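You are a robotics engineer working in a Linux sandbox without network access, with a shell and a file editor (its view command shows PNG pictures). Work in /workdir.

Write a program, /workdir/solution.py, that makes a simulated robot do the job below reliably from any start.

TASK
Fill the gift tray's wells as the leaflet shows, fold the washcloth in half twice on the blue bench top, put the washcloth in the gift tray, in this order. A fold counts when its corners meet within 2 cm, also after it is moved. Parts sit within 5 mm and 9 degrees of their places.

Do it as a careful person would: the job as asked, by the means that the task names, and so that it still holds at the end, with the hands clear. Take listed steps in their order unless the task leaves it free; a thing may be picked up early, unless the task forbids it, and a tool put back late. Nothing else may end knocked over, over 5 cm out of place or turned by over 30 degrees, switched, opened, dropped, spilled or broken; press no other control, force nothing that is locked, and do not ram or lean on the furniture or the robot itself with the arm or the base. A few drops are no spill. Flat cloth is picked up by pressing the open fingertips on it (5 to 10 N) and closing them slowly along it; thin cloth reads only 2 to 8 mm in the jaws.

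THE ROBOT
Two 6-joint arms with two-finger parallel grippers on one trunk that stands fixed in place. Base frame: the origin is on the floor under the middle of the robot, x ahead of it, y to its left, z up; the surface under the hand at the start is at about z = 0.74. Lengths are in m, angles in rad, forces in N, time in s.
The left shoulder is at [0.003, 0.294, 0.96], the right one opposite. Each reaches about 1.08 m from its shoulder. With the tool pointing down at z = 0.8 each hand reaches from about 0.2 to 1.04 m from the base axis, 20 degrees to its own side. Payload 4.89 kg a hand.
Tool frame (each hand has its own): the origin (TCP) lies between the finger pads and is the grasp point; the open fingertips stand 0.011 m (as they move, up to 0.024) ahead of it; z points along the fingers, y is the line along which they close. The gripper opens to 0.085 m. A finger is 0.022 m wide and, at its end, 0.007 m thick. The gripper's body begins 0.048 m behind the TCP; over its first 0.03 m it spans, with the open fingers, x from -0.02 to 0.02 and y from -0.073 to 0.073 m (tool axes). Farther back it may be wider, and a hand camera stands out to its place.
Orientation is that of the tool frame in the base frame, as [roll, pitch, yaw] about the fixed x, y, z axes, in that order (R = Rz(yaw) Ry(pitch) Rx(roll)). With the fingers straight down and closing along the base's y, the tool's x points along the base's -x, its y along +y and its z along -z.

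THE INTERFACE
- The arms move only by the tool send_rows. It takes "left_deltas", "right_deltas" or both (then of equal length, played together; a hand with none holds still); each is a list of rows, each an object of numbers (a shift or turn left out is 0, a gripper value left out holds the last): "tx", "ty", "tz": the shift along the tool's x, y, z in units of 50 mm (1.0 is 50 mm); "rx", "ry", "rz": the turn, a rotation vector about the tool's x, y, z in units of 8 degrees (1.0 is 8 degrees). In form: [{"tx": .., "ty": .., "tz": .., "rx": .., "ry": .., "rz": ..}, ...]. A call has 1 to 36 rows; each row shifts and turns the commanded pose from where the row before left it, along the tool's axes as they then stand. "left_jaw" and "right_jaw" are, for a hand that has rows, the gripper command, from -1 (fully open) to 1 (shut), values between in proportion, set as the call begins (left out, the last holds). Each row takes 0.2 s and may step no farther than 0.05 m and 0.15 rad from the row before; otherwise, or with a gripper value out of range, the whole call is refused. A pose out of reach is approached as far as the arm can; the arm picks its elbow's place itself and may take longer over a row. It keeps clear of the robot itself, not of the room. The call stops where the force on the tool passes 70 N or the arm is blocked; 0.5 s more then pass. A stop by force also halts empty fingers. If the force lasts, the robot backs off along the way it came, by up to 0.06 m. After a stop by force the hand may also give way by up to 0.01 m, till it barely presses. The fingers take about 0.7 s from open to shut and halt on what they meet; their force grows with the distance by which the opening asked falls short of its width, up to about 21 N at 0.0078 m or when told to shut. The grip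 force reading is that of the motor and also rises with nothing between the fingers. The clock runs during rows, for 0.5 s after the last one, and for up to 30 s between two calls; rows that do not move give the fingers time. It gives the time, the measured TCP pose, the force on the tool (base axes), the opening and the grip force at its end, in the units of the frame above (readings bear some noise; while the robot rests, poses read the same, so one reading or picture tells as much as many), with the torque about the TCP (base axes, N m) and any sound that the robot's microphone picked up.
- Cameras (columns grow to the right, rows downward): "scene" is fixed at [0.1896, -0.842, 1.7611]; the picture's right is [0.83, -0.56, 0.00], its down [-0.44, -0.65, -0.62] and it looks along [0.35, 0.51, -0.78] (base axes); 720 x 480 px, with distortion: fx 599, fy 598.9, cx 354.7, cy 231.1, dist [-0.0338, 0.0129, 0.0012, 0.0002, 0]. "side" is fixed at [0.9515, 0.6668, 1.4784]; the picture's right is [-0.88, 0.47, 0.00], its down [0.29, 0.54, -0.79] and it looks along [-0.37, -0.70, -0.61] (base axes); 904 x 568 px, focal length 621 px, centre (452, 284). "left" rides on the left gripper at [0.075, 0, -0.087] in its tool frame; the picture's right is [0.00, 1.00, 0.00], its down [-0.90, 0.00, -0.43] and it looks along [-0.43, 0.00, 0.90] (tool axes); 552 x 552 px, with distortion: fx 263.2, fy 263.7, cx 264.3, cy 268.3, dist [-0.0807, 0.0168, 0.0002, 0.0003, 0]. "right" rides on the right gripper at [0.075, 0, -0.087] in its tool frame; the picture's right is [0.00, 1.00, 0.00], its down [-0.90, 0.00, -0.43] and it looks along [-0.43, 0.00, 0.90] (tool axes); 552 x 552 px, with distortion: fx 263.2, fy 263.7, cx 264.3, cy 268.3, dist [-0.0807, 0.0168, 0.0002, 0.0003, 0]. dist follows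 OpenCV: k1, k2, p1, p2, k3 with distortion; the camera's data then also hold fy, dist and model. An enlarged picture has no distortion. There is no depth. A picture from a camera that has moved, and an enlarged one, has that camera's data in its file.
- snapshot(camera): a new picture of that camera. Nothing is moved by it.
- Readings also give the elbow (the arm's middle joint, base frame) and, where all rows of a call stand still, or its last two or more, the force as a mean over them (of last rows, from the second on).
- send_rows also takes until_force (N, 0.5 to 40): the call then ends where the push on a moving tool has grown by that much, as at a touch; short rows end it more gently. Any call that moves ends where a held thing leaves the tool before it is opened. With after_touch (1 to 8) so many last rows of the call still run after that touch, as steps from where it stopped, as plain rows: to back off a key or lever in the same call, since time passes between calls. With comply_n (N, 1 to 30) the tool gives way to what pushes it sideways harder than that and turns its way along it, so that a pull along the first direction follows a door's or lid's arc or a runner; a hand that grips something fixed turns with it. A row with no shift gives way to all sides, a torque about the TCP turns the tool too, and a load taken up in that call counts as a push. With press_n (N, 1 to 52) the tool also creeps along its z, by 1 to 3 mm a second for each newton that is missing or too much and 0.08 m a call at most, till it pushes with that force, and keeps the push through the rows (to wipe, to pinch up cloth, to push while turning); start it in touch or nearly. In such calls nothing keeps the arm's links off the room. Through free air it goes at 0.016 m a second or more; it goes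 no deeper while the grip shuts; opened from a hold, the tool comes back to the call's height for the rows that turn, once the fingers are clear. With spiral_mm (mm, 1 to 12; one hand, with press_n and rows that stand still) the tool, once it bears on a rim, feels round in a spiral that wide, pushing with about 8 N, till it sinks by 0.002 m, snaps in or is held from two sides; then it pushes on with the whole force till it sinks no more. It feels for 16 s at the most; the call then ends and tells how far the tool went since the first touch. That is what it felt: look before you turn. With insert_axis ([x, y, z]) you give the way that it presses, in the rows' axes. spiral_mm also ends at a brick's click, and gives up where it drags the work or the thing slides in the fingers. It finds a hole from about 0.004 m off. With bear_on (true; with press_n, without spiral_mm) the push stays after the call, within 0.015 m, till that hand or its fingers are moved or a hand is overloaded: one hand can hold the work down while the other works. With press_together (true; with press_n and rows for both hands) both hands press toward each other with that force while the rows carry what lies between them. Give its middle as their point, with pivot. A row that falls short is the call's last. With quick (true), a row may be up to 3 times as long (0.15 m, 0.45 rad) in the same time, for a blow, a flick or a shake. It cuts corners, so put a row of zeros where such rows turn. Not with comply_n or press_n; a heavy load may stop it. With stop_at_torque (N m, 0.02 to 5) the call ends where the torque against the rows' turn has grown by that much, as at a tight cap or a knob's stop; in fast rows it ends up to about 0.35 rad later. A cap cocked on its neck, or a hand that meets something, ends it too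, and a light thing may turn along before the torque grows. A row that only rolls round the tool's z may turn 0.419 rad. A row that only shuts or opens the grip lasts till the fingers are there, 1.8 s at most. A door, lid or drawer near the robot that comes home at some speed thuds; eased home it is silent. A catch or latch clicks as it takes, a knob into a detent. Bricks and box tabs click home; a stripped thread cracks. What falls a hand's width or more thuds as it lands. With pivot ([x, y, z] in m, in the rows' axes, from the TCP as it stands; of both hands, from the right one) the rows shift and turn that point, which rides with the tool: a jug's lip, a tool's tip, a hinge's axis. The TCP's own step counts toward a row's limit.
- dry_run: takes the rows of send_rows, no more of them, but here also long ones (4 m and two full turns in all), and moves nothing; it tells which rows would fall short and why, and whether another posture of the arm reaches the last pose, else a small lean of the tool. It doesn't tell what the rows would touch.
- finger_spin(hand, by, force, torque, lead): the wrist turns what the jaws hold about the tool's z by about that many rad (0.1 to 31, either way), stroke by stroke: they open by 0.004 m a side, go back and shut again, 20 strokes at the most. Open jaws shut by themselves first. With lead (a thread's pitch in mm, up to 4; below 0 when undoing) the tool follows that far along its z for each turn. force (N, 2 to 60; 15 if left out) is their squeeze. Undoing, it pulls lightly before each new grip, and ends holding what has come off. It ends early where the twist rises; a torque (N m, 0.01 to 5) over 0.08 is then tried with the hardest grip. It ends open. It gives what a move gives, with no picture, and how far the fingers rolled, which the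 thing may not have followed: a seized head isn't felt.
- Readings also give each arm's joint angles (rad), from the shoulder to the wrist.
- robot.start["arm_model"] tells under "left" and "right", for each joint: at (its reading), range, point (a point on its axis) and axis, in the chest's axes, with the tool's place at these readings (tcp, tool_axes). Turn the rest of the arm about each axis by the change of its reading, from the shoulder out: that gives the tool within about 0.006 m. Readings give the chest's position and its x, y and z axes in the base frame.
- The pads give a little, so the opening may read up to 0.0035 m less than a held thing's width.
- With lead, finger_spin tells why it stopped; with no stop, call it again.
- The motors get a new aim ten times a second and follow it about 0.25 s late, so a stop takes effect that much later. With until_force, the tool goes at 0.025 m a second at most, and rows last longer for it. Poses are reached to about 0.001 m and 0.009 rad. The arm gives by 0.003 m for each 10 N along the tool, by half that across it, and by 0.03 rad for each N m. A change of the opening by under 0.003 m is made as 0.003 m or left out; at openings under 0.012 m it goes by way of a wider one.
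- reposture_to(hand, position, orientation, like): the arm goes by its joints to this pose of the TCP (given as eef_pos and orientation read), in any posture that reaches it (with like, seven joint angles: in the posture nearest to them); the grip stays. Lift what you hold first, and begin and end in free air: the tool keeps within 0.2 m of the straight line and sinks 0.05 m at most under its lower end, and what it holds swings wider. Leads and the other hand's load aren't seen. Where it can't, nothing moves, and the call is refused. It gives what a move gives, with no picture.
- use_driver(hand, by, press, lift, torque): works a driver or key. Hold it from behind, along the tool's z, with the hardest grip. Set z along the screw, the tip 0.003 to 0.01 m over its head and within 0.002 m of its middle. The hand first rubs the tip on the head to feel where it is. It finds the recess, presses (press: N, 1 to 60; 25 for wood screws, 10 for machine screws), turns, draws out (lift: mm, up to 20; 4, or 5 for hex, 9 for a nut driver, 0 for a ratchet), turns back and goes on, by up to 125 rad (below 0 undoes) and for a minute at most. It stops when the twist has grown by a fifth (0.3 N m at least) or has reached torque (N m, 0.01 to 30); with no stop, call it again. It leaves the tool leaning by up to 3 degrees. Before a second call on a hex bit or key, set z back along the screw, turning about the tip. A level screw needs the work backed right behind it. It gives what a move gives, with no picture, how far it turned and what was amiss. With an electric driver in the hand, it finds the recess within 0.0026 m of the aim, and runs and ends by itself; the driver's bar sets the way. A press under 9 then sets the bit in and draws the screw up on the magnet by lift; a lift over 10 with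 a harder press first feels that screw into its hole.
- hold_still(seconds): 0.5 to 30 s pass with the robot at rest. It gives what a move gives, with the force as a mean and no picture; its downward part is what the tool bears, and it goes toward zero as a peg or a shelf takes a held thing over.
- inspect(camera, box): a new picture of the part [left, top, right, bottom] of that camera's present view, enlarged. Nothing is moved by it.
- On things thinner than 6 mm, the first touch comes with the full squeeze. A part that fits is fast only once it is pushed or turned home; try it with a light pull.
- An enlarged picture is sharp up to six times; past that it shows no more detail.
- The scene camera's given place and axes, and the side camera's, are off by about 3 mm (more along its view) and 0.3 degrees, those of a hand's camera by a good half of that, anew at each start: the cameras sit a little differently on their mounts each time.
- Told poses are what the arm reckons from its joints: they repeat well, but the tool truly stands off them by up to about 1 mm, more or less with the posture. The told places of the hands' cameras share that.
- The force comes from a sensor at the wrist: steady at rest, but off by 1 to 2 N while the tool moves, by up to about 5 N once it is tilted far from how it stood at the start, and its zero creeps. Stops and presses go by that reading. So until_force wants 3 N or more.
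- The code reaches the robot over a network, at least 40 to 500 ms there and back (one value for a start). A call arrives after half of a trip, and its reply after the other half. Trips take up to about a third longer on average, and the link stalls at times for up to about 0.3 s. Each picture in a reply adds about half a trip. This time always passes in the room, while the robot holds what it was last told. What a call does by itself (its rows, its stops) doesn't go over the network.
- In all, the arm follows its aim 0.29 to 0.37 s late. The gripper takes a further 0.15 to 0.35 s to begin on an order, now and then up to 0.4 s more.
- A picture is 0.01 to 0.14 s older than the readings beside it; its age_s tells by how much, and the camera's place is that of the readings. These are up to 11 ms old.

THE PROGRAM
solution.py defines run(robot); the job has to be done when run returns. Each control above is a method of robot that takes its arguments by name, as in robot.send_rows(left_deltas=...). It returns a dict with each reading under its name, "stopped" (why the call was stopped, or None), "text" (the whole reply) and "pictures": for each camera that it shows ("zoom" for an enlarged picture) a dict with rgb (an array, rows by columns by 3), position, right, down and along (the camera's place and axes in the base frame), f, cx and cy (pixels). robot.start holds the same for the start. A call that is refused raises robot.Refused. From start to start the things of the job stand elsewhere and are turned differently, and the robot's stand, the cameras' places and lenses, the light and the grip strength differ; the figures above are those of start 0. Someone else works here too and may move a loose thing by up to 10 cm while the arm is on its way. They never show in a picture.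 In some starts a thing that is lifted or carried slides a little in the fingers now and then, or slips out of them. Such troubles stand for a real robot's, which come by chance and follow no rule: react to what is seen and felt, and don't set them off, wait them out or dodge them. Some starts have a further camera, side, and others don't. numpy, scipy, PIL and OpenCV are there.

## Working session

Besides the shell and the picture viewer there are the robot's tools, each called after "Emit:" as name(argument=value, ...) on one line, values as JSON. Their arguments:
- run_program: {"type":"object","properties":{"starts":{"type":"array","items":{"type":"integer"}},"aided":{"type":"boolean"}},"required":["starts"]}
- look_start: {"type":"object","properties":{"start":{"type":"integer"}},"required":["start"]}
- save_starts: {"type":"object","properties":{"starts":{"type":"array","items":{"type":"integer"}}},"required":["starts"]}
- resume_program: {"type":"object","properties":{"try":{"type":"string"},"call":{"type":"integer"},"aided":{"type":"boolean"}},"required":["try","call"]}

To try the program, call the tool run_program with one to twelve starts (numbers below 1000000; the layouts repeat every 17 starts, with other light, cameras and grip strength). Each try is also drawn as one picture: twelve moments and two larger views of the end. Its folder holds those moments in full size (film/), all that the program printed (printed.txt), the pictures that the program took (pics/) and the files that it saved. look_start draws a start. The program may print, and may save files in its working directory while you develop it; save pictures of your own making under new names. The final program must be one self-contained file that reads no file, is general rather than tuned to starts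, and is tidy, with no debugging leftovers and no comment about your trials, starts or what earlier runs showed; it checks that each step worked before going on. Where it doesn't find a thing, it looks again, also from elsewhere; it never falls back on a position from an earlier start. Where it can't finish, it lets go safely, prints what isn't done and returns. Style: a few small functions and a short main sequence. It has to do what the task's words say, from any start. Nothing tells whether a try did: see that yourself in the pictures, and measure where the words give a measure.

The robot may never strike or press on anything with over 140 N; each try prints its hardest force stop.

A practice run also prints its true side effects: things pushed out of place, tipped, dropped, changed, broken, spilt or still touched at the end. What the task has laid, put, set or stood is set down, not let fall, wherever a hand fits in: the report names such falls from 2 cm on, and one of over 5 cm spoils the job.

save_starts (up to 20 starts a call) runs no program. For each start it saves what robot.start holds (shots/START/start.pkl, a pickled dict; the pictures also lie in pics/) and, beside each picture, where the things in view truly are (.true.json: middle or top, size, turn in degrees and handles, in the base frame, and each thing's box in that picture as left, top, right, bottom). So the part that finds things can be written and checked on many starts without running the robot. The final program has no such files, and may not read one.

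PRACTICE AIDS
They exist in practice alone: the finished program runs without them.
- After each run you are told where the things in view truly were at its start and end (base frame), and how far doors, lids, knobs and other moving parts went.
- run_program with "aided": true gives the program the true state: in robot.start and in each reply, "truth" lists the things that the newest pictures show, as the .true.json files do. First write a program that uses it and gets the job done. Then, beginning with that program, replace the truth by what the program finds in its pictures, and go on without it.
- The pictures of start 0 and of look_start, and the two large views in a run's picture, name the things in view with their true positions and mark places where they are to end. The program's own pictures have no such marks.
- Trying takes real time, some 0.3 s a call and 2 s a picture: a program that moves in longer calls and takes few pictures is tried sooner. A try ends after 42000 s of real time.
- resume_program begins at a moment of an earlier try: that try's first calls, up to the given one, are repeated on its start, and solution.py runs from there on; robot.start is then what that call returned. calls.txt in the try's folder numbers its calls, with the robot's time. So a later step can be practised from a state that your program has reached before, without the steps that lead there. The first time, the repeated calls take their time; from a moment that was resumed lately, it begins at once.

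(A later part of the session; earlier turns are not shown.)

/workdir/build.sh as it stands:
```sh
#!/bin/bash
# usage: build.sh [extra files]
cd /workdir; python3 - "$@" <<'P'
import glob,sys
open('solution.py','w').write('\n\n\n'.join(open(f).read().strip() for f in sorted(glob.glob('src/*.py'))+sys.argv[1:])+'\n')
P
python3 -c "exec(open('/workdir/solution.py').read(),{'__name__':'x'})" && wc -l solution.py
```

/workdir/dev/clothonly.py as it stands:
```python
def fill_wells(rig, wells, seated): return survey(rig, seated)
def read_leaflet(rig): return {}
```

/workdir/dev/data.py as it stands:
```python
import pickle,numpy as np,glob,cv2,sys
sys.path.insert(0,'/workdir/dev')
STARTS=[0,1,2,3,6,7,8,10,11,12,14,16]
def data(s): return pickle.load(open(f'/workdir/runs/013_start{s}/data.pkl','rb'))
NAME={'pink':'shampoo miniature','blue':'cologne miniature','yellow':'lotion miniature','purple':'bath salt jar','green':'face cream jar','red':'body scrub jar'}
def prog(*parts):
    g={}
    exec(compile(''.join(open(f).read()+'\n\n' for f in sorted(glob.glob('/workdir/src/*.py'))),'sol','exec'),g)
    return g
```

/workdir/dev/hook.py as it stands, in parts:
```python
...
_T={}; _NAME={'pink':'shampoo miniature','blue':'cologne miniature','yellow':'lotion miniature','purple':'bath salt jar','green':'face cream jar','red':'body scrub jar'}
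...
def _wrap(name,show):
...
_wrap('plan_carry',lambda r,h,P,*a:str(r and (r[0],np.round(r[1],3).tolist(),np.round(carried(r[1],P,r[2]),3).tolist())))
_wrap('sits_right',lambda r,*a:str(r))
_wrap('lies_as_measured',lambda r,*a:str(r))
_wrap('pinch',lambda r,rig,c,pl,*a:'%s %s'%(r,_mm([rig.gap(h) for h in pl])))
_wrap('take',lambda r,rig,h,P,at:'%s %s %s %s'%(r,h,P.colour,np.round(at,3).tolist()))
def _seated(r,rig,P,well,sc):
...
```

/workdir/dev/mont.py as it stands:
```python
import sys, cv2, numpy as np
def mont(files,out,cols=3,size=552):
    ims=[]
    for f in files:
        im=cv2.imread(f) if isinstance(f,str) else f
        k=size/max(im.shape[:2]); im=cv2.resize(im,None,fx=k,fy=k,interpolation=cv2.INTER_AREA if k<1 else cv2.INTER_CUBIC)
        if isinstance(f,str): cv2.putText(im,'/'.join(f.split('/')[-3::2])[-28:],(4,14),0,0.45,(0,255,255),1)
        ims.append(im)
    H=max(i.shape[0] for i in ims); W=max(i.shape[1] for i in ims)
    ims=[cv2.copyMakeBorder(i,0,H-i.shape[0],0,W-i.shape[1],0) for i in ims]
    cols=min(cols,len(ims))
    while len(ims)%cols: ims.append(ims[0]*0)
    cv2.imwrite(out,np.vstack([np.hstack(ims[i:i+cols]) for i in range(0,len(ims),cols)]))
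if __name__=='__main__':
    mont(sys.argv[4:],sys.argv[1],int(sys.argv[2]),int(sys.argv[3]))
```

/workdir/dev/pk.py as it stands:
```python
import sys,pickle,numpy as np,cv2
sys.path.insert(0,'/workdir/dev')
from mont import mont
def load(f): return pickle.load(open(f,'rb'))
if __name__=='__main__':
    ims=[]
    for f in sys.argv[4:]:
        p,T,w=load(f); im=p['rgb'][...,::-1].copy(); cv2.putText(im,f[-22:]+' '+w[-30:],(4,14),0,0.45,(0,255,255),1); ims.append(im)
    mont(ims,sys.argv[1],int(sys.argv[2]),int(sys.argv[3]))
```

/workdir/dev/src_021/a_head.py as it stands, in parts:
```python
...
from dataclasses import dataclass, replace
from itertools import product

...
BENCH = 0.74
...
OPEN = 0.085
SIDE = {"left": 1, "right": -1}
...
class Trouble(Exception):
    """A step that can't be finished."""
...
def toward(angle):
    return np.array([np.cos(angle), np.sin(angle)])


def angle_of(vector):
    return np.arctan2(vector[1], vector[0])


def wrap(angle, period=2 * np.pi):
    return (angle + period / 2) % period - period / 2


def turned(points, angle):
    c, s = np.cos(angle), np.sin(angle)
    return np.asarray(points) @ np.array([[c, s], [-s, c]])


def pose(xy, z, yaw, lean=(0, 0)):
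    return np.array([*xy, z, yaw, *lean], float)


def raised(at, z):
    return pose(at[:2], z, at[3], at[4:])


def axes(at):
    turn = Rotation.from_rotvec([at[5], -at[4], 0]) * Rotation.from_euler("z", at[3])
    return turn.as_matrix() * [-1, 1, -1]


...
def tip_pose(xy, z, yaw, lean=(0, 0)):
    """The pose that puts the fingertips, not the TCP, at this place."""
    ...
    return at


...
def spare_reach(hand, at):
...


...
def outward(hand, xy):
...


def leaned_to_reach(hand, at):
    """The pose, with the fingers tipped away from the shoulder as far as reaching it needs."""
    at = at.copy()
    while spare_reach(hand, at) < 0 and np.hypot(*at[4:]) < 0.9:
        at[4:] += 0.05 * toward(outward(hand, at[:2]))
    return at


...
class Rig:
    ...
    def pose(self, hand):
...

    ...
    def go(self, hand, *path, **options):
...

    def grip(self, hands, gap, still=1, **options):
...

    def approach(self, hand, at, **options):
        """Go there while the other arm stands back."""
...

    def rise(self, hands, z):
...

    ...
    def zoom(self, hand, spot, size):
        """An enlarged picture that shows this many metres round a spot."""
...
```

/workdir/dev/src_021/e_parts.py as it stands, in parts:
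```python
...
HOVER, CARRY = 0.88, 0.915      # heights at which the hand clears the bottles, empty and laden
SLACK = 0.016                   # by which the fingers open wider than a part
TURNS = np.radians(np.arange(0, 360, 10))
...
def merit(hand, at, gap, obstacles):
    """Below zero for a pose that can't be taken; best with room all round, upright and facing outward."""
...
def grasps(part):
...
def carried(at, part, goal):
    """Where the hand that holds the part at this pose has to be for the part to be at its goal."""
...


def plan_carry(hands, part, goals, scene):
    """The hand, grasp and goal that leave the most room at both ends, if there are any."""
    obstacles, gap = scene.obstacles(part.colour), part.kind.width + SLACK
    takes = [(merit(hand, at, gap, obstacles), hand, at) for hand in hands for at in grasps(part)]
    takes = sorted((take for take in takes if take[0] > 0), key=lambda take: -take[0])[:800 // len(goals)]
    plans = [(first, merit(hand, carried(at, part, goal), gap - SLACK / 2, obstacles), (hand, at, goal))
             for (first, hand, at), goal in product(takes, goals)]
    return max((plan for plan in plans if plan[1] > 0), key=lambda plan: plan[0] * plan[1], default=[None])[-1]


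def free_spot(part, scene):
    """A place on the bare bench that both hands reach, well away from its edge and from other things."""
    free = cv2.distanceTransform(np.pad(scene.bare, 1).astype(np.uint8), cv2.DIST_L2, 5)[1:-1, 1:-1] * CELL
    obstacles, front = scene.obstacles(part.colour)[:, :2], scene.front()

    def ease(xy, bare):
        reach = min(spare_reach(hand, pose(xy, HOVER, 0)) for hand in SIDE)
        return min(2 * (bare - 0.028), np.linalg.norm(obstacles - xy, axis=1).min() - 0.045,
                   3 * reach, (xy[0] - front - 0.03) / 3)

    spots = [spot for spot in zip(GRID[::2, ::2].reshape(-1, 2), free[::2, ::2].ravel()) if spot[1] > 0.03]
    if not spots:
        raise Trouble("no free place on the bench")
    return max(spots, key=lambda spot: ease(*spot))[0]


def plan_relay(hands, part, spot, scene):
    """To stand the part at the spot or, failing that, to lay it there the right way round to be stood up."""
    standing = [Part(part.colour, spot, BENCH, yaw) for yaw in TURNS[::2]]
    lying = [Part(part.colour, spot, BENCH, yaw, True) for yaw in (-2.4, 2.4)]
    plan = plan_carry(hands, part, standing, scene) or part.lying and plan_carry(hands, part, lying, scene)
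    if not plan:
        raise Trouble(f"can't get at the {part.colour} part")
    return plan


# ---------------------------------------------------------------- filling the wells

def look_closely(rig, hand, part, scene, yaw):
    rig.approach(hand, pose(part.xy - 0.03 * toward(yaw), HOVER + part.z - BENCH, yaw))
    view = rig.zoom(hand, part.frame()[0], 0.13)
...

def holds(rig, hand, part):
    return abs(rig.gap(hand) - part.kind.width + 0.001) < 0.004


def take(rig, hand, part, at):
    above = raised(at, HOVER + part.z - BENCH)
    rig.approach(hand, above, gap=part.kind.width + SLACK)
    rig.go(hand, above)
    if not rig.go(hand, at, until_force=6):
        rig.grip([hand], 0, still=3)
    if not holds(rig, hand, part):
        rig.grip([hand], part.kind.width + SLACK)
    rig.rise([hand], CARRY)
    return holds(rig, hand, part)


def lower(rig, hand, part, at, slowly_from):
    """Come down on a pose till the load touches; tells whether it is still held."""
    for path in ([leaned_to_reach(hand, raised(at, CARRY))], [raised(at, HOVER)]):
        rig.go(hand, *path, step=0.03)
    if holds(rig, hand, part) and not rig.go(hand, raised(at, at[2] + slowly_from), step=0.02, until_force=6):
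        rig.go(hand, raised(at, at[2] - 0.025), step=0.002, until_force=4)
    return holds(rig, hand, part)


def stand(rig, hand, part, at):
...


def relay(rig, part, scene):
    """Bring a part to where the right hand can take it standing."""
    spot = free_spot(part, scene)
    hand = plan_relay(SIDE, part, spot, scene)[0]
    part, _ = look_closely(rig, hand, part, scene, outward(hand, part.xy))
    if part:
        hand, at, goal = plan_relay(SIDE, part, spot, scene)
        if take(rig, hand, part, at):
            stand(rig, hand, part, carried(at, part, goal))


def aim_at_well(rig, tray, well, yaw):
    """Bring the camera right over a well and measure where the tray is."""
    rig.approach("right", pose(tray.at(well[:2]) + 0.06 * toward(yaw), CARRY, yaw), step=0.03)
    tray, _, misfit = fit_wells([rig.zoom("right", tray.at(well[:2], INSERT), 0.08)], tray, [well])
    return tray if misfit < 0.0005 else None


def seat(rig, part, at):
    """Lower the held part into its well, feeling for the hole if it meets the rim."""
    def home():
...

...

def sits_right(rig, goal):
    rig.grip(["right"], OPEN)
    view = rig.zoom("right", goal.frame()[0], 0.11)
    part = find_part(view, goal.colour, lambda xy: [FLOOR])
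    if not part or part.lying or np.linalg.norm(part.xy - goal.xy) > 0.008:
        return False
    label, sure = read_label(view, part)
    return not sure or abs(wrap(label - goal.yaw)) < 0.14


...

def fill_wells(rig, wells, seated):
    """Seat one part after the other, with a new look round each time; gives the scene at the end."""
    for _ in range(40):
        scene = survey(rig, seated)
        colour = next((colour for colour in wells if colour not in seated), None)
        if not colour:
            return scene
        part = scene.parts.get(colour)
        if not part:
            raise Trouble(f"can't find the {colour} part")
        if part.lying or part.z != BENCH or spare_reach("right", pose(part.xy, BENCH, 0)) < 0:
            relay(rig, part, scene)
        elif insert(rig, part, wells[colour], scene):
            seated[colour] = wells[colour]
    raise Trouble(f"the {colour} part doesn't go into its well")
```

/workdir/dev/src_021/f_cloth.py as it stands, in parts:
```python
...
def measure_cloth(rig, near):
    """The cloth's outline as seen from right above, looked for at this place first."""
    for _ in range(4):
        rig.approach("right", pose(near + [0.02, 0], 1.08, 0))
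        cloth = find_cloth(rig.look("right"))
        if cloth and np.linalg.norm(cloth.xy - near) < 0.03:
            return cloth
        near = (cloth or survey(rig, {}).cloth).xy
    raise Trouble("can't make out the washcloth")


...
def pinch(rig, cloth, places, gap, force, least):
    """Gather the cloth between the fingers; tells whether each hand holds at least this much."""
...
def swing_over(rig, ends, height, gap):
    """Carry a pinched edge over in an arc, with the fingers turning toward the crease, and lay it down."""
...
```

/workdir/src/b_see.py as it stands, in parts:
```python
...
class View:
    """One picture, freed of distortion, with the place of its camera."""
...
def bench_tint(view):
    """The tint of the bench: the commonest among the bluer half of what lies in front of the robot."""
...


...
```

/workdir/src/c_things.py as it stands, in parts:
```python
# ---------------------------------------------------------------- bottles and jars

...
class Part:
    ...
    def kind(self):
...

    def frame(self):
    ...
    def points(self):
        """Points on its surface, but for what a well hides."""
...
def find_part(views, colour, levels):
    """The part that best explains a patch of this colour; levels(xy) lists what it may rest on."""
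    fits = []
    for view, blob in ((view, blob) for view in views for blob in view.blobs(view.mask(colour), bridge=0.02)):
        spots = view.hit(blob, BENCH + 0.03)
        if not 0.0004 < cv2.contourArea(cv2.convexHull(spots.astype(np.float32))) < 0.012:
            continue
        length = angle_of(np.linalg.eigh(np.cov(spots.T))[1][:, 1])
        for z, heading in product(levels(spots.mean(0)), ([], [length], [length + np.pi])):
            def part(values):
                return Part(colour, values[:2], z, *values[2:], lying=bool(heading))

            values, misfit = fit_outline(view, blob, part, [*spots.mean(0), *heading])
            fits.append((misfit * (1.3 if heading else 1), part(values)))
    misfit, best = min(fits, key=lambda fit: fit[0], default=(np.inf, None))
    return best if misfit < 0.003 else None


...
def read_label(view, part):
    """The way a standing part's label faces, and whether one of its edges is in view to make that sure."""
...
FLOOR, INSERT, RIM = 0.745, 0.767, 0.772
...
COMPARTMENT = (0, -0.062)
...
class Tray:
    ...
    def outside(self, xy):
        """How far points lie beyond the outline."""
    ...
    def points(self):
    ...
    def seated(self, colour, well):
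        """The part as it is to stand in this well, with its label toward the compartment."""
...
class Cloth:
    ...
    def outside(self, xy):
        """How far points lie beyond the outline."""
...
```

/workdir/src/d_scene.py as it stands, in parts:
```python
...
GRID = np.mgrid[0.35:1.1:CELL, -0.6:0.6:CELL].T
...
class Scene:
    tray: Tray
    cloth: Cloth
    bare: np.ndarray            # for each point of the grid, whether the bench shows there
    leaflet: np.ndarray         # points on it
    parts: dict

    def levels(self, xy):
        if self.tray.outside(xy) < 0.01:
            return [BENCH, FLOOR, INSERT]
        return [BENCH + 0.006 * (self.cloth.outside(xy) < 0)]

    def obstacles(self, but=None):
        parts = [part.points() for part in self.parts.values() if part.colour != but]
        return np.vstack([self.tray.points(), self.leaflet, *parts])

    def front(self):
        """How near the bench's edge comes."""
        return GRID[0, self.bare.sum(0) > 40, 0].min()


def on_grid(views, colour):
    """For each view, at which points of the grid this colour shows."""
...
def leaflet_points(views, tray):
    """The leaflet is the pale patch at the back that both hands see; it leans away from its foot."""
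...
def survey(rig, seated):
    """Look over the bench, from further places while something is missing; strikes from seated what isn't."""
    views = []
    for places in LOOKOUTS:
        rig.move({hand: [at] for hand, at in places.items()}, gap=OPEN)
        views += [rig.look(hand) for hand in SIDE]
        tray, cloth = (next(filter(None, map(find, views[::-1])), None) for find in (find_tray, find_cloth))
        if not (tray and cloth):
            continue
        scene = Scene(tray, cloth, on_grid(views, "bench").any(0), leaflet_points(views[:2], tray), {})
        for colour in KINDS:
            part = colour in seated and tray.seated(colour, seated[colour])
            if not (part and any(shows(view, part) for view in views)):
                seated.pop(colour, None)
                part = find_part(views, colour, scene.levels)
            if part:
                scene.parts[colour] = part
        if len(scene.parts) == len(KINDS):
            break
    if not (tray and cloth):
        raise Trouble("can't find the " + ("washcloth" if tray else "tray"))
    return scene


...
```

```bash
cd /workdir; python3 - <<'E'
def sub(f,*pairs):
    s=open(f).read()
    for a,b in pairs:
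        assert s.count(a)==1,(f,a,s.count(a))
        s=s.replace(a,b)
    open(f,'w').write(s)
def cut(f,a,b,new):
    s=open(f).read(); i=s.index(a); j=s.index(b,i) if b else len(s); open(f,'w').write(s[:i]+new+s[j:])
sub('src/c_things.py',('''            fits.append((misfit * (1.3 if heading else 1), part(values)))
    misfit, best = min(fits, key=lambda fit: fit[0], default=(np.inf, None))
    return best if misfit < 0.003 else None
''','''            misfit *= 1.3 if heading else 1
            if misfit < 0.003:
                fits.append((misfit + 0.004 * np.linalg.norm(view.place[:2] - spots.mean(0)), part(values)))
    return min(fits, key=lambda fit: fit[0], default=[None])[-1]
'''),('''    """The part that best explains a patch of this colour; levels(xy) lists what it may rest on."""''','''    """The part that best explains a near patch of this colour; levels(xy) lists what it may rest on."""'''))
sub('src/d_scene.py',('''    bare: np.ndarray            # for each point of the grid, whether the bench shows there
''','''    front: float                # how near the bench's edge comes
'''),('''
    def front(self):
        """How near the bench's edge comes."""
        return GRID[0, self.bare.sum(0) > 40, 0].min()
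''',''),('''        scene = Scene(tray, cloth, on_grid(views, "bench").any(0), leaflet_points(views[:2], tray), {})
''','''        front = GRID[0, on_grid(views, "bench").any(0).sum(0) > 40, 0].min()
        scene = Scene(tray, cloth, front, leaflet_points(views[:2], tray), {})
'''))
s=open('src/f_cloth.py').read().replace('scene.front()','scene.front'); open('src/f_cloth.py','w').write(s)
cut('src/a_head.py','def leaned_to_reach','# ------------','''def leaned_to_reach(hand, at, ahead=0):
    """The pose, tipped away from the shoulder as far as reaching it needs, about a point ahead of the TCP."""
    at, pivot = at.copy(), at[:3] + ahead * axes(at)[:, 2]
    while spare_reach(hand, at) < 0 and np.hypot(*at[4:]) < 0.9:
        at[4:] += 0.05 * toward(outward(hand, at[:2]))
        at[:3] = pivot - ahead * axes(at)[:, 2]
    return at


''')
sub('src/f_cloth.py',('rig.approach("right", pose(near + [0.02, 0], 1.08, 0))','rig.approach("right", leaned_to_reach("right", pose(near + [0.02, 0], 1.08, 0), 0.34))'))
cut('src/e_parts.py','def plan_carry','def holds','''def plan_carry(hands, part, goals, scene):
    """The hand, grasp and goal that leave the most room at both ends, if there are any."""
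    obstacles, gap = scene.obstacles(part.colour), part.kind.width + SLACK
    takes = [(merit(hand, at, gap, obstacles), hand, at) for hand in hands for at in grasps(part)]
    takes = sorted((take for take in takes if take[0] > 0), key=lambda take: -take[0])[:800 // len(goals)]
    plans = [(first, merit(hand, carried(at, part, goal), gap - SLACK / 2, obstacles), (hand, at, goal))
             for (first, hand, at), goal in product(takes, goals)]
    return max((plan for plan in plans if plan[1] > 0), key=lambda plan: plan[0] * plan[1], default=[None])[-1]


def free_spots(part, scene):
    """Places on the bare bench that both hands reach, away from its edge and from other things; the best first."""
    obstacles = scene.obstacles(part.colour)[:, :2]

    def ease(xy):
        reach = min(spare_reach(hand, pose(xy, HOVER, 0)) for hand in SIDE)
        room = min(np.linalg.norm(obstacles - xy, axis=1).min(), scene.tray.outside(xy))
        return min(2 * (scene.cloth.outside(xy) - 0.028), room - 0.045, 3 * reach, (xy[0] - scene.front - 0.03) / 3)

    spots = []
    for xy in sorted(GRID[::2, ::2].reshape(-1, 2), key=ease, reverse=True):
        if len(spots) == 8 or spots and ease(xy) < 0:
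            return spots
        if all(np.linalg.norm(xy - spot) > 0.04 for spot in spots):
            spots.append(xy)


def plan_relay(part, scene):
    """To stand the part on a free spot or, failing that, to lay it down so that it can be stood up."""
    def stand_up(part, spot):
        return plan_carry(SIDE, part, [Part(part.colour, spot, BENCH, yaw) for yaw in TURNS[::2]], scene)

    def lay_down(goal):
        return stand_up(goal, goal.xy) and plan_carry(SIDE, part, [goal], scene)

    spots = free_spots(part, scene)
    lying = [Part(part.colour, spot, BENCH, yaw, True) for spot in spots for yaw in TURNS[::3] if part.lying]
    plan = next(filter(None, chain((stand_up(part, spot) for spot in spots), map(lay_down, lying))), None)
    if not plan:
        raise Trouble(f"can't get at the {part.colour} part")
    return plan


# ---------------------------------------------------------------- filling the wells

def look_closely(rig, hand, part, levels, yaw):
    rig.approach(hand, pose(part.xy - 0.03 * toward(yaw), HOVER + part.z - BENCH, yaw))
    view = rig.zoom(hand, part.frame()[0], 0.13)
    return find_part([view], part.colour, levels), view


def find_label(rig, part, levels, label=None):
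    """The part anew with the way its label faces, or None if it doesn't stand there; and whether that is sure."""
    ahead = outward("right", part.xy)
    for _ in range(4):
        yaws = [ahead] if label is None else [label + np.pi - 1.35, label + np.pi + 1.35]
        part, view = look_closely(rig, "right", part, levels, min(yaws, key=lambda yaw: abs(wrap(yaw - ahead))))
        if not part or part.lying:
            return None, False
        label, sure = read_label(view, part)
        if sure:
            break
    return replace(part, yaw=label), sure


''')
cut('src/e_parts.py','def take(','def lower','''def grasp(rig, hand, part, at):
    above = raised(at, HOVER + part.z - BENCH)
    rig.approach(hand, above, gap=part.kind.width + SLACK)
    rig.go(hand, above)
    if not rig.go(hand, at, until_force=6):
        rig.grip([hand], 0, still=3)
    if not holds(rig, hand, part):
        rig.grip([hand], part.kind.width + SLACK)
    return holds(rig, hand, part)


def take(rig, hand, part, at):
    grasp(rig, hand, part, at)
    rig.rise([hand], CARRY)
    return holds(rig, hand, part)


''')
cut('src/e_parts.py','def relay(','def aim_at_well','''def relay(rig, part, scene):
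    """Bring a part to where the right hand can take it standing."""
    hand = plan_relay(part, scene)[0]
    part, _ = look_closely(rig, hand, part, scene.levels, outward(hand, part.xy))
    if part:
        hand, at, goal = plan_relay(part, scene)
        if take(rig, hand, part, at):
            stand(rig, hand, part, carried(at, part, goal))


''')
cut('src/e_parts.py','def sits_right','def fill_wells','''def straighten(rig, goal, scene):
    """Check the seated part, and turn it in its well if its label is a little off; tells whether it sits right."""
    for _ in range(3):
        rig.grip(["right"], OPEN)
        part, sure = find_label(rig, goal, lambda xy: [FLOOR], goal.yaw)
        if not part or np.linalg.norm(part.xy - goal.xy) > 0.008:
            return False
        error = wrap(goal.yaw - part.yaw)
        if not sure or abs(error) < 0.08:
            return True
        plan = abs(error) < 0.6 and plan_carry(["right"], part, [replace(part, yaw=goal.yaw)], scene)
        if not plan:
            return False
        _, at, straight = plan
        if grasp(rig, "right", part, at):
            rig.go("right", carried(at, part, straight), until_force=8)
            rig.grip(["right"], part.kind.width + SLACK / 2)
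        rig.rise(["right"], CARRY)
    return False


def insert(rig, part, well, scene):
    """Take a standing part with the right hand and seat it; tells whether it went home."""
    part, sure = find_label(rig, part, scene.levels)
    plan = sure and plan_carry(["right"], part, [scene.tray.seated(part.colour, well)], scene)
    if part and not plan:
        relay(rig, part, scene)
    if not plan or not take(rig, "right", part, plan[1]):
        return False
    _, at, goal = plan
    tray = aim_at_well(rig, scene.tray, well, carried(at, part, goal)[3])
    if tray and holds(rig, "right", part):
        goal = tray.seated(part.colour, well)
        if seat(rig, part, carried(at, part, goal)):
            return straighten(rig, goal, scene)
    if holds(rig, "right", part):
        stand(rig, "right", part, at)
    return False


''')
sub('src/a_head.py',('from itertools import product','from itertools import chain, product'))
E
sed -n 1,40p dev/t15.py
```

```text
from data import *
import time
g=prog(); globals().update(g)
class R:
    def __init__(s,D): s.D=D
    def move(s,*a,**k): pass
    def look(s,h):
        p=s.D[h=='right'][2]; return View(p,np.zeros(6),bench_tint(View(p,np.zeros(6))))
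g['touch_down']=lambda *a:False
for s in STARTS:
    D=data(s); t0=time.time(); sc=survey(R(D),{}); t1=time.time(); out=[]
    for c,P in sc.parts.items():
        sp=free_spot(P,sc); h,at,goal=plan_relay(SIDE,P,sp,sc)
        out.append('%s%.2f%s'%(h[0],np.hypot(*at[4:]),'L'*goal.lying))
    t2=time.time()
    sc.parts={c:sc.tray.seated(c,w) for c,w in zip(KINDS,WELLS)}; cl=replace(sc.cloth,half=np.array(FLAT)); ob=sc.obstacles()
    xy=slide(None,cl,sc)
    print(s,len(sc.leaflet),'foot %.3f y %.2f..%.2f'%(sc.leaflet[:,0].min(),sc.leaflet[:,1].min(),sc.leaflet[:,1].max()),'room %.3f'%room_to_fold(cl,ob,sc.front()),np.round(cl.xy,2),'->',np.round(xy,2),'%.3f'%room_to_fold(Cloth(xy,0,cl.half),ob,sc.front()),*out,'%.1f %.1f %.1f'%(t1-t0,t2-t1,time.time()-t2))
```

```bash
cd /workdir/dev; cat > t25.py <<'E'
from data import *
import time
from multiprocessing import Pool
g=prog(); globals().update(g)
class R:
    def __init__(s,D): s.D=D
    def move(s,*a,**k): pass
    def look(s,h):
        p=s.D[h=='right'][2]; return View(p,np.zeros(6),bench_tint(View(p,np.zeros(6))))
def one(s):
    D=data(s); sc=survey(R(D),{}); out=[]; rng=np.random.default_rng(s); P0=sc.parts['pink']; T=[]
    t0=time.time(); sp=free_spots(P0,sc); t1=time.time()-t0
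    for k in range(9):
        base=[P0.xy,sp[0],sp[0]+(sc.tray.xy-sp[0])*rng.random()][k%3]
        for _ in range(50):
            xy=base+rng.normal(0,.035,2); P=Part('pink',xy,sc.levels(xy)[0],rng.uniform(0,6.28),True)
            if np.linalg.norm(sc.obstacles('pink')[:,None,:2]-P.points()[::4,:2],axis=2).min()>0.004 and sc.tray.outside(xy)>0.03: break
        o=''
        try:
            for _ in range(4):
                t0=time.time(); h,at,P=plan_relay(P,sc); T.append(time.time()-t0); o+=h[0].upper() if not P.lying else h[0]
                if not P.lying: break
        except Trouble: o+='X(%.2f,%.2f,%.1f)'%(*P.xy,P.yaw)
        out.append(o)
    return '%d spots %d %.1fs plan max %.1fs %s'%(s,len(sp),t1,max(T),' '.join(out))
with Pool(2) as p: print('\n'.join(p.map(one,STARTS)))
E
time python3 t25.py 2>&1 | tail -14
```

```text
0 spots 8 1.9s plan max 2.2s L L R L R rL L R L
1 spots 8 1.8s plan max 2.2s lL rL L lL L rL L lL rL
2 spots 8 1.8s plan max 2.2s lL rL L L L R lL L R
3 spots 8 1.8s plan max 2.1s L R R lR R R lR R rR
6 spots 8 1.7s plan max 2.1s R L X(0.84,-0.27,5.3) R R rL L rL rL
7 spots 8 1.7s plan max 2.2s L R R lL rL rL lL R L
8 spots 8 1.8s plan max 2.1s R rL L L L R L R L
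10 spots 8 1.8s plan max 2.5s lR L R lR L L lR rR R
11 spots 8 1.7s plan max 2.1s rR R rR rR R rR lR R R
12 spots 8 1.7s plan max 2.0s L R rR lR R R lR R rR
14 spots 8 1.7s plan max 2.0s lR R R lR R R lR R R
16 spots 8 1.7s plan max 1.9s lR R R lR R L L L R
real	2m36.080s
user	5m4.567s
sys	0m0.336s
```

```bash
cd /workdir/dev; python3 - <<'E'
import pk
for f in ('2019/p356','2016/p270'):
    import glob
    F=sorted(glob.glob('/workdir/runs/021_start%s/p*.pkl'%f[:4]))[4]
    p,T,w=pk.load(F); print(F,w,T['washcloth'])
E
grep -a "slide\|room" ../runs/021_start*/log.txt | cut -d: -f1 | sort | uniq -c; grep -a "> find_cloth" ../runs/021_start20{16,19}/log.txt | cut -c22-190
```

```text
/workdir/runs/021_start2019/p356.pkl fold_twice/measure_cloth {'name': 'washcloth', 'centre': [0.614, -0.203, 0.753], 'corners': [[0.537, -0.147, 0.762], [0.565, -0.291, 0.753], [0.691, -0.262, 0.761], [0.674, -0.129, 0.75]], 'top_z': 0.772, 'own_corners': [[0.561, -0.278, 0.763], [0.559, -0.271, 0.743], [0.561, -0.275, 0.749], [0.565, -0.291, 0.753]], 'lies_open': 0.27}
/workdir/runs/021_start2016/p254.pkl fold_twice/measure_cloth {'name': 'washcloth', 'centre': [0.53, 0.064, 0.746], 'corners': [[0.467, 0.207, 0.743], [0.469, -0.079, 0.758], [0.601, -0.074, 0.743], [0.597, 0.203, 0.757]], 'top_z': 0.758, 'own_corners': [[0.467, 0.207, 0.743], [0.464, -0.071, 0.743], [0.469, -0.079, 0.758], [0.46, 0.197, 0.755]], 'lies_open': 0.51}
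      6 ../runs/021_start2008/log.txt
      6 ../runs/021_start2009/log.txt
      6 ../runs/021_start2012/log.txt
      6 ../runs/021_start2016/log.txt
/log.txt:> find_cloth [598.3, -7.3] yaw 12.9 size [274.7, 270.8] true [[-138.1, 137.6], [-137.5, -137.5], [140.3, -138.5], [140.3, 139.5]]
/log.txt:> find_cloth [589.8, 65.5] yaw -0.7 size [273.5, 271.5] true [[-140.4, 137.9], [-136.2, -138.1], [139.9, -139.8], [138.6, 139.2]]
/log.txt:> find_cloth [533.1, 63.4] yaw 0.1 size [133.3, 280.1] true [[-65.8, 143.8], [-69.3, -134.2], [-64.3, -142.2], [-72.8, 133.8]]
/log.txt:> find_cloth [529.0, -3.2] yaw 2.1 size [135.3, 138.7] true [[-66.2, -59.5], [-68.4, -65.4], [-65.7, -72.5], [-69.6, -71.4]]
/log.txt:> find_cloth [587.5, -454.6] yaw 4.8 size [114.4, 140.8] true [[37.5, -62.7], [40.4, -50.9], [44.3, -64.3], [47.3, -65.5]]
/log.txt:> find_cloth [661.3, -122.1] yaw 12.0 size [274.3, 270.8] true [[-139.3, 139.2], [-138.6, -135.9], [139.3, -136.9], [139.2, 141.2]]
/log.txt:> find_cloth [607.4, -137.7] yaw 12.3 size [132.9, 278.7] true [[-68.4, 143.6], [-69.7, -134.6], [-65.7, -139.5], [-71.9, 137.1]]
/log.txt:> find_cloth [619.6, -208.7] yaw 9.7 size [134.9, 141.5] true [[-69.5, -58.4], [-70.2, -51.1], [-68.9, -55.4], [-67.7, -71.9]]
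/log.txt:> find_cloth [730.5, -460.6] yaw 23.7 size [122.4, 136.9] true [[-41.5, 75.7], [-26.2, 73.4], [-31.7, 75.8], [-46.9, 75.9]]
```

```bash
cd /workdir; cat > dev/var.py <<'E'
import os as _o
P=dict(h2=.066,l2=.056,G=.085,fl=.021,lat=.035,F=10,of=12,st=3,again=0,scan=0)
_V=[dict(l2=.062),dict(l2=.068,G=.078),dict(l2=.074,again=1),dict(l2=.08,fl=.015),
    dict(l2=.068,h2=.072,of=16),dict(l2=.074,h2=.072,G=.078,of=16),dict(l2=.068,h2=.058,again=2),dict(l2=.062,h2=.058,lat=.045),
    dict(scan=1,l2=.068,again=1),dict(scan=1,l2=.068,again=2,G=.078),dict(scan=1,l2=.068,F=14),dict(scan=1,l2=.068,fl=.027,G=.078)]
try: P.update(_V[int(_o.getcwd().split('start')[-1])//17%len(_V)])
except ValueError: pass
def fold_scan(rig, cloth):
    depth, width = cloth.half; at=rig.pose('right')
    for h,l in [(h,l) for h in (.05,.058,.066,.074,.082) for l in (.066,.046)]:
        end=cloth.at(0.047 - depth, l - width)
        arc=lambda *st:[tip_pose(at[:2]+s*(end-at[:2]),BENCH+z,at[3],ln*toward(angle_of(at[:2]-end))) for s,z,ln in st]
        way=arc((0.05, 0.033, 0), (0.25, 0.82 * h, 0.1), (0.52, h, 0.3), (0.79, 0.73 * h, 0.5))
        rig.go('right',*way,step=.02); rig.go('right',*arc((1,.026,.6)),step=.015)
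        W=_T['washcloth']; v=toward(cloth.yaw+np.pi/2); b=np.array(W['own_corners'][1][:2])
        print('SCAN h%.0f l%.0f base-end %.0f mean-base %.0f'%(h*1e3,l*1e3,(b-end)@v*1e3,(W['centre'][:2]-b)@v*1e3))
        rig.go('right',*way[::-1],raised(at,at[2]+.006),step=.025)
def fold_to_the_right(rig, cloth):
    depth, width = cloth.half
    if pinch(rig, cloth, {"right": pose(cloth.at(0.05 - depth, width - 0.028), 0.776, cloth.yaw)}, 0.05, 10, 0.005):
        if P['scan']: fold_scan(rig,cloth)
        swing_over(rig, {"right": cloth.at(0.047 - depth, P['l2'] - width)}, P['h2'], 0.05)
    return cloth.at(0, -0.06)
def spread(rig):
    for opening in (.03,.045,.06,.072,.085): rig.grip(['right'], opening, still=P['st'], press_n=P['of'])
def carry_to_tray(rig, cloth, tray):
    gap=P['G']; inset=P['fl']+gap/2; hanging=0.14-inset-(gap-0.016)/2; left=toward(cloth.yaw + np.pi / 2)
    grip = (P['lat'], inset) - cloth.half
    if not pinch(rig, cloth, {"right": tip_pose(cloth.at(*grip), 0.76, cloth.yaw, 0.1 * left)}, gap, P['F'], 0.015):
        return cloth.xy
    rig.go("right", *(pose(cloth.at(*grip) + share * hanging * left, 0.78 + z, cloth.yaw)
                      for share, z in ((0.2, 0.6 * hanging), (0.6, hanging), (0.7, 0.21))), step=0.025)
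    def laying(yaw):
        end, back = tray.at(COMPARTMENT) + turned(grip + (0, 0.004), yaw), toward(yaw + np.pi / 2)
        return [tip_pose(end + share * hanging * back, FLOOR + z, yaw, -lean * back) for share, z, lean in (
            (1.1, 0.22, 0.25), (1.1, hanging + 0.02, 0.25), (0.6, 0.55 * hanging + 0.02, 0.5),
            (0.2, 0.053, 0.5), (0, 0.048, 0.5), (0, 0.03, 0.4), (0, 0.02, 0))]
    path = max((laying(tray.yaw + turn) for turn in (-np.pi / 2, np.pi / 2)),
               key=lambda path: min(min(spare_reach("right", at), 0.01) - 0.003 * abs(wrap(at[3])) for at in path))
    rig.go("right", leaned_to_reach("right", path[0]), step=0.035)
    rig.go("right", *path[1:5], step=0.015)
    rig.go("right", *path[5:], step=0.008)
    rig.grip(["right"], None, still=4, press_n=P['of'])
    spread(rig); rig.rise(['right'],CARRY); at=path[-1]
    if P['again']:
        if P['again']==1:
            rig.go('right',raised(at,.83),gap=.06); rig.go('right',raised(at,.775),until_force=4); rig.grip(['right'],None,still=4,press_n=12)
            for o in (.072,.085): rig.grip(['right'],o,still=3,press_n=12)
        else:
            rig.go('right',raised(at,.84),gap=.0); rig.go('right',raised(at,.775),until_force=5)
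        rig.rise(['right'],CARRY); rig.grip(['right'],OPEN)
    return tray.at(COMPARTMENT)
E
python3 - <<'E'
s=open('/workdir/dev/hook.py').read()
s=s.replace("_wrap('sits_right'","_wrap('straighten'").replace("_wrap('take',","_wrap('grasp',lambda r,*a:str(r))\n_wrap('take',")
open('/workdir/dev/hook.py','w').write(s)
used=set(range(2000,2030)); out=[]
for v,lay in enumerate([2,13,7,10,16,0,5,9,13,3,6,14]):
    out.append(next(s for s in range(2100,3000) if s%17==lay and s//17%12==v))
print(out)
E
./build.sh dev/clothonly.py dev/var.py dev/hook.py
```

```text
[2246, 2274, 2285, 2101, 2124, 2125, 2147, 2168, 2189, 2196, 2216, 2241]
1135 solution.py
```

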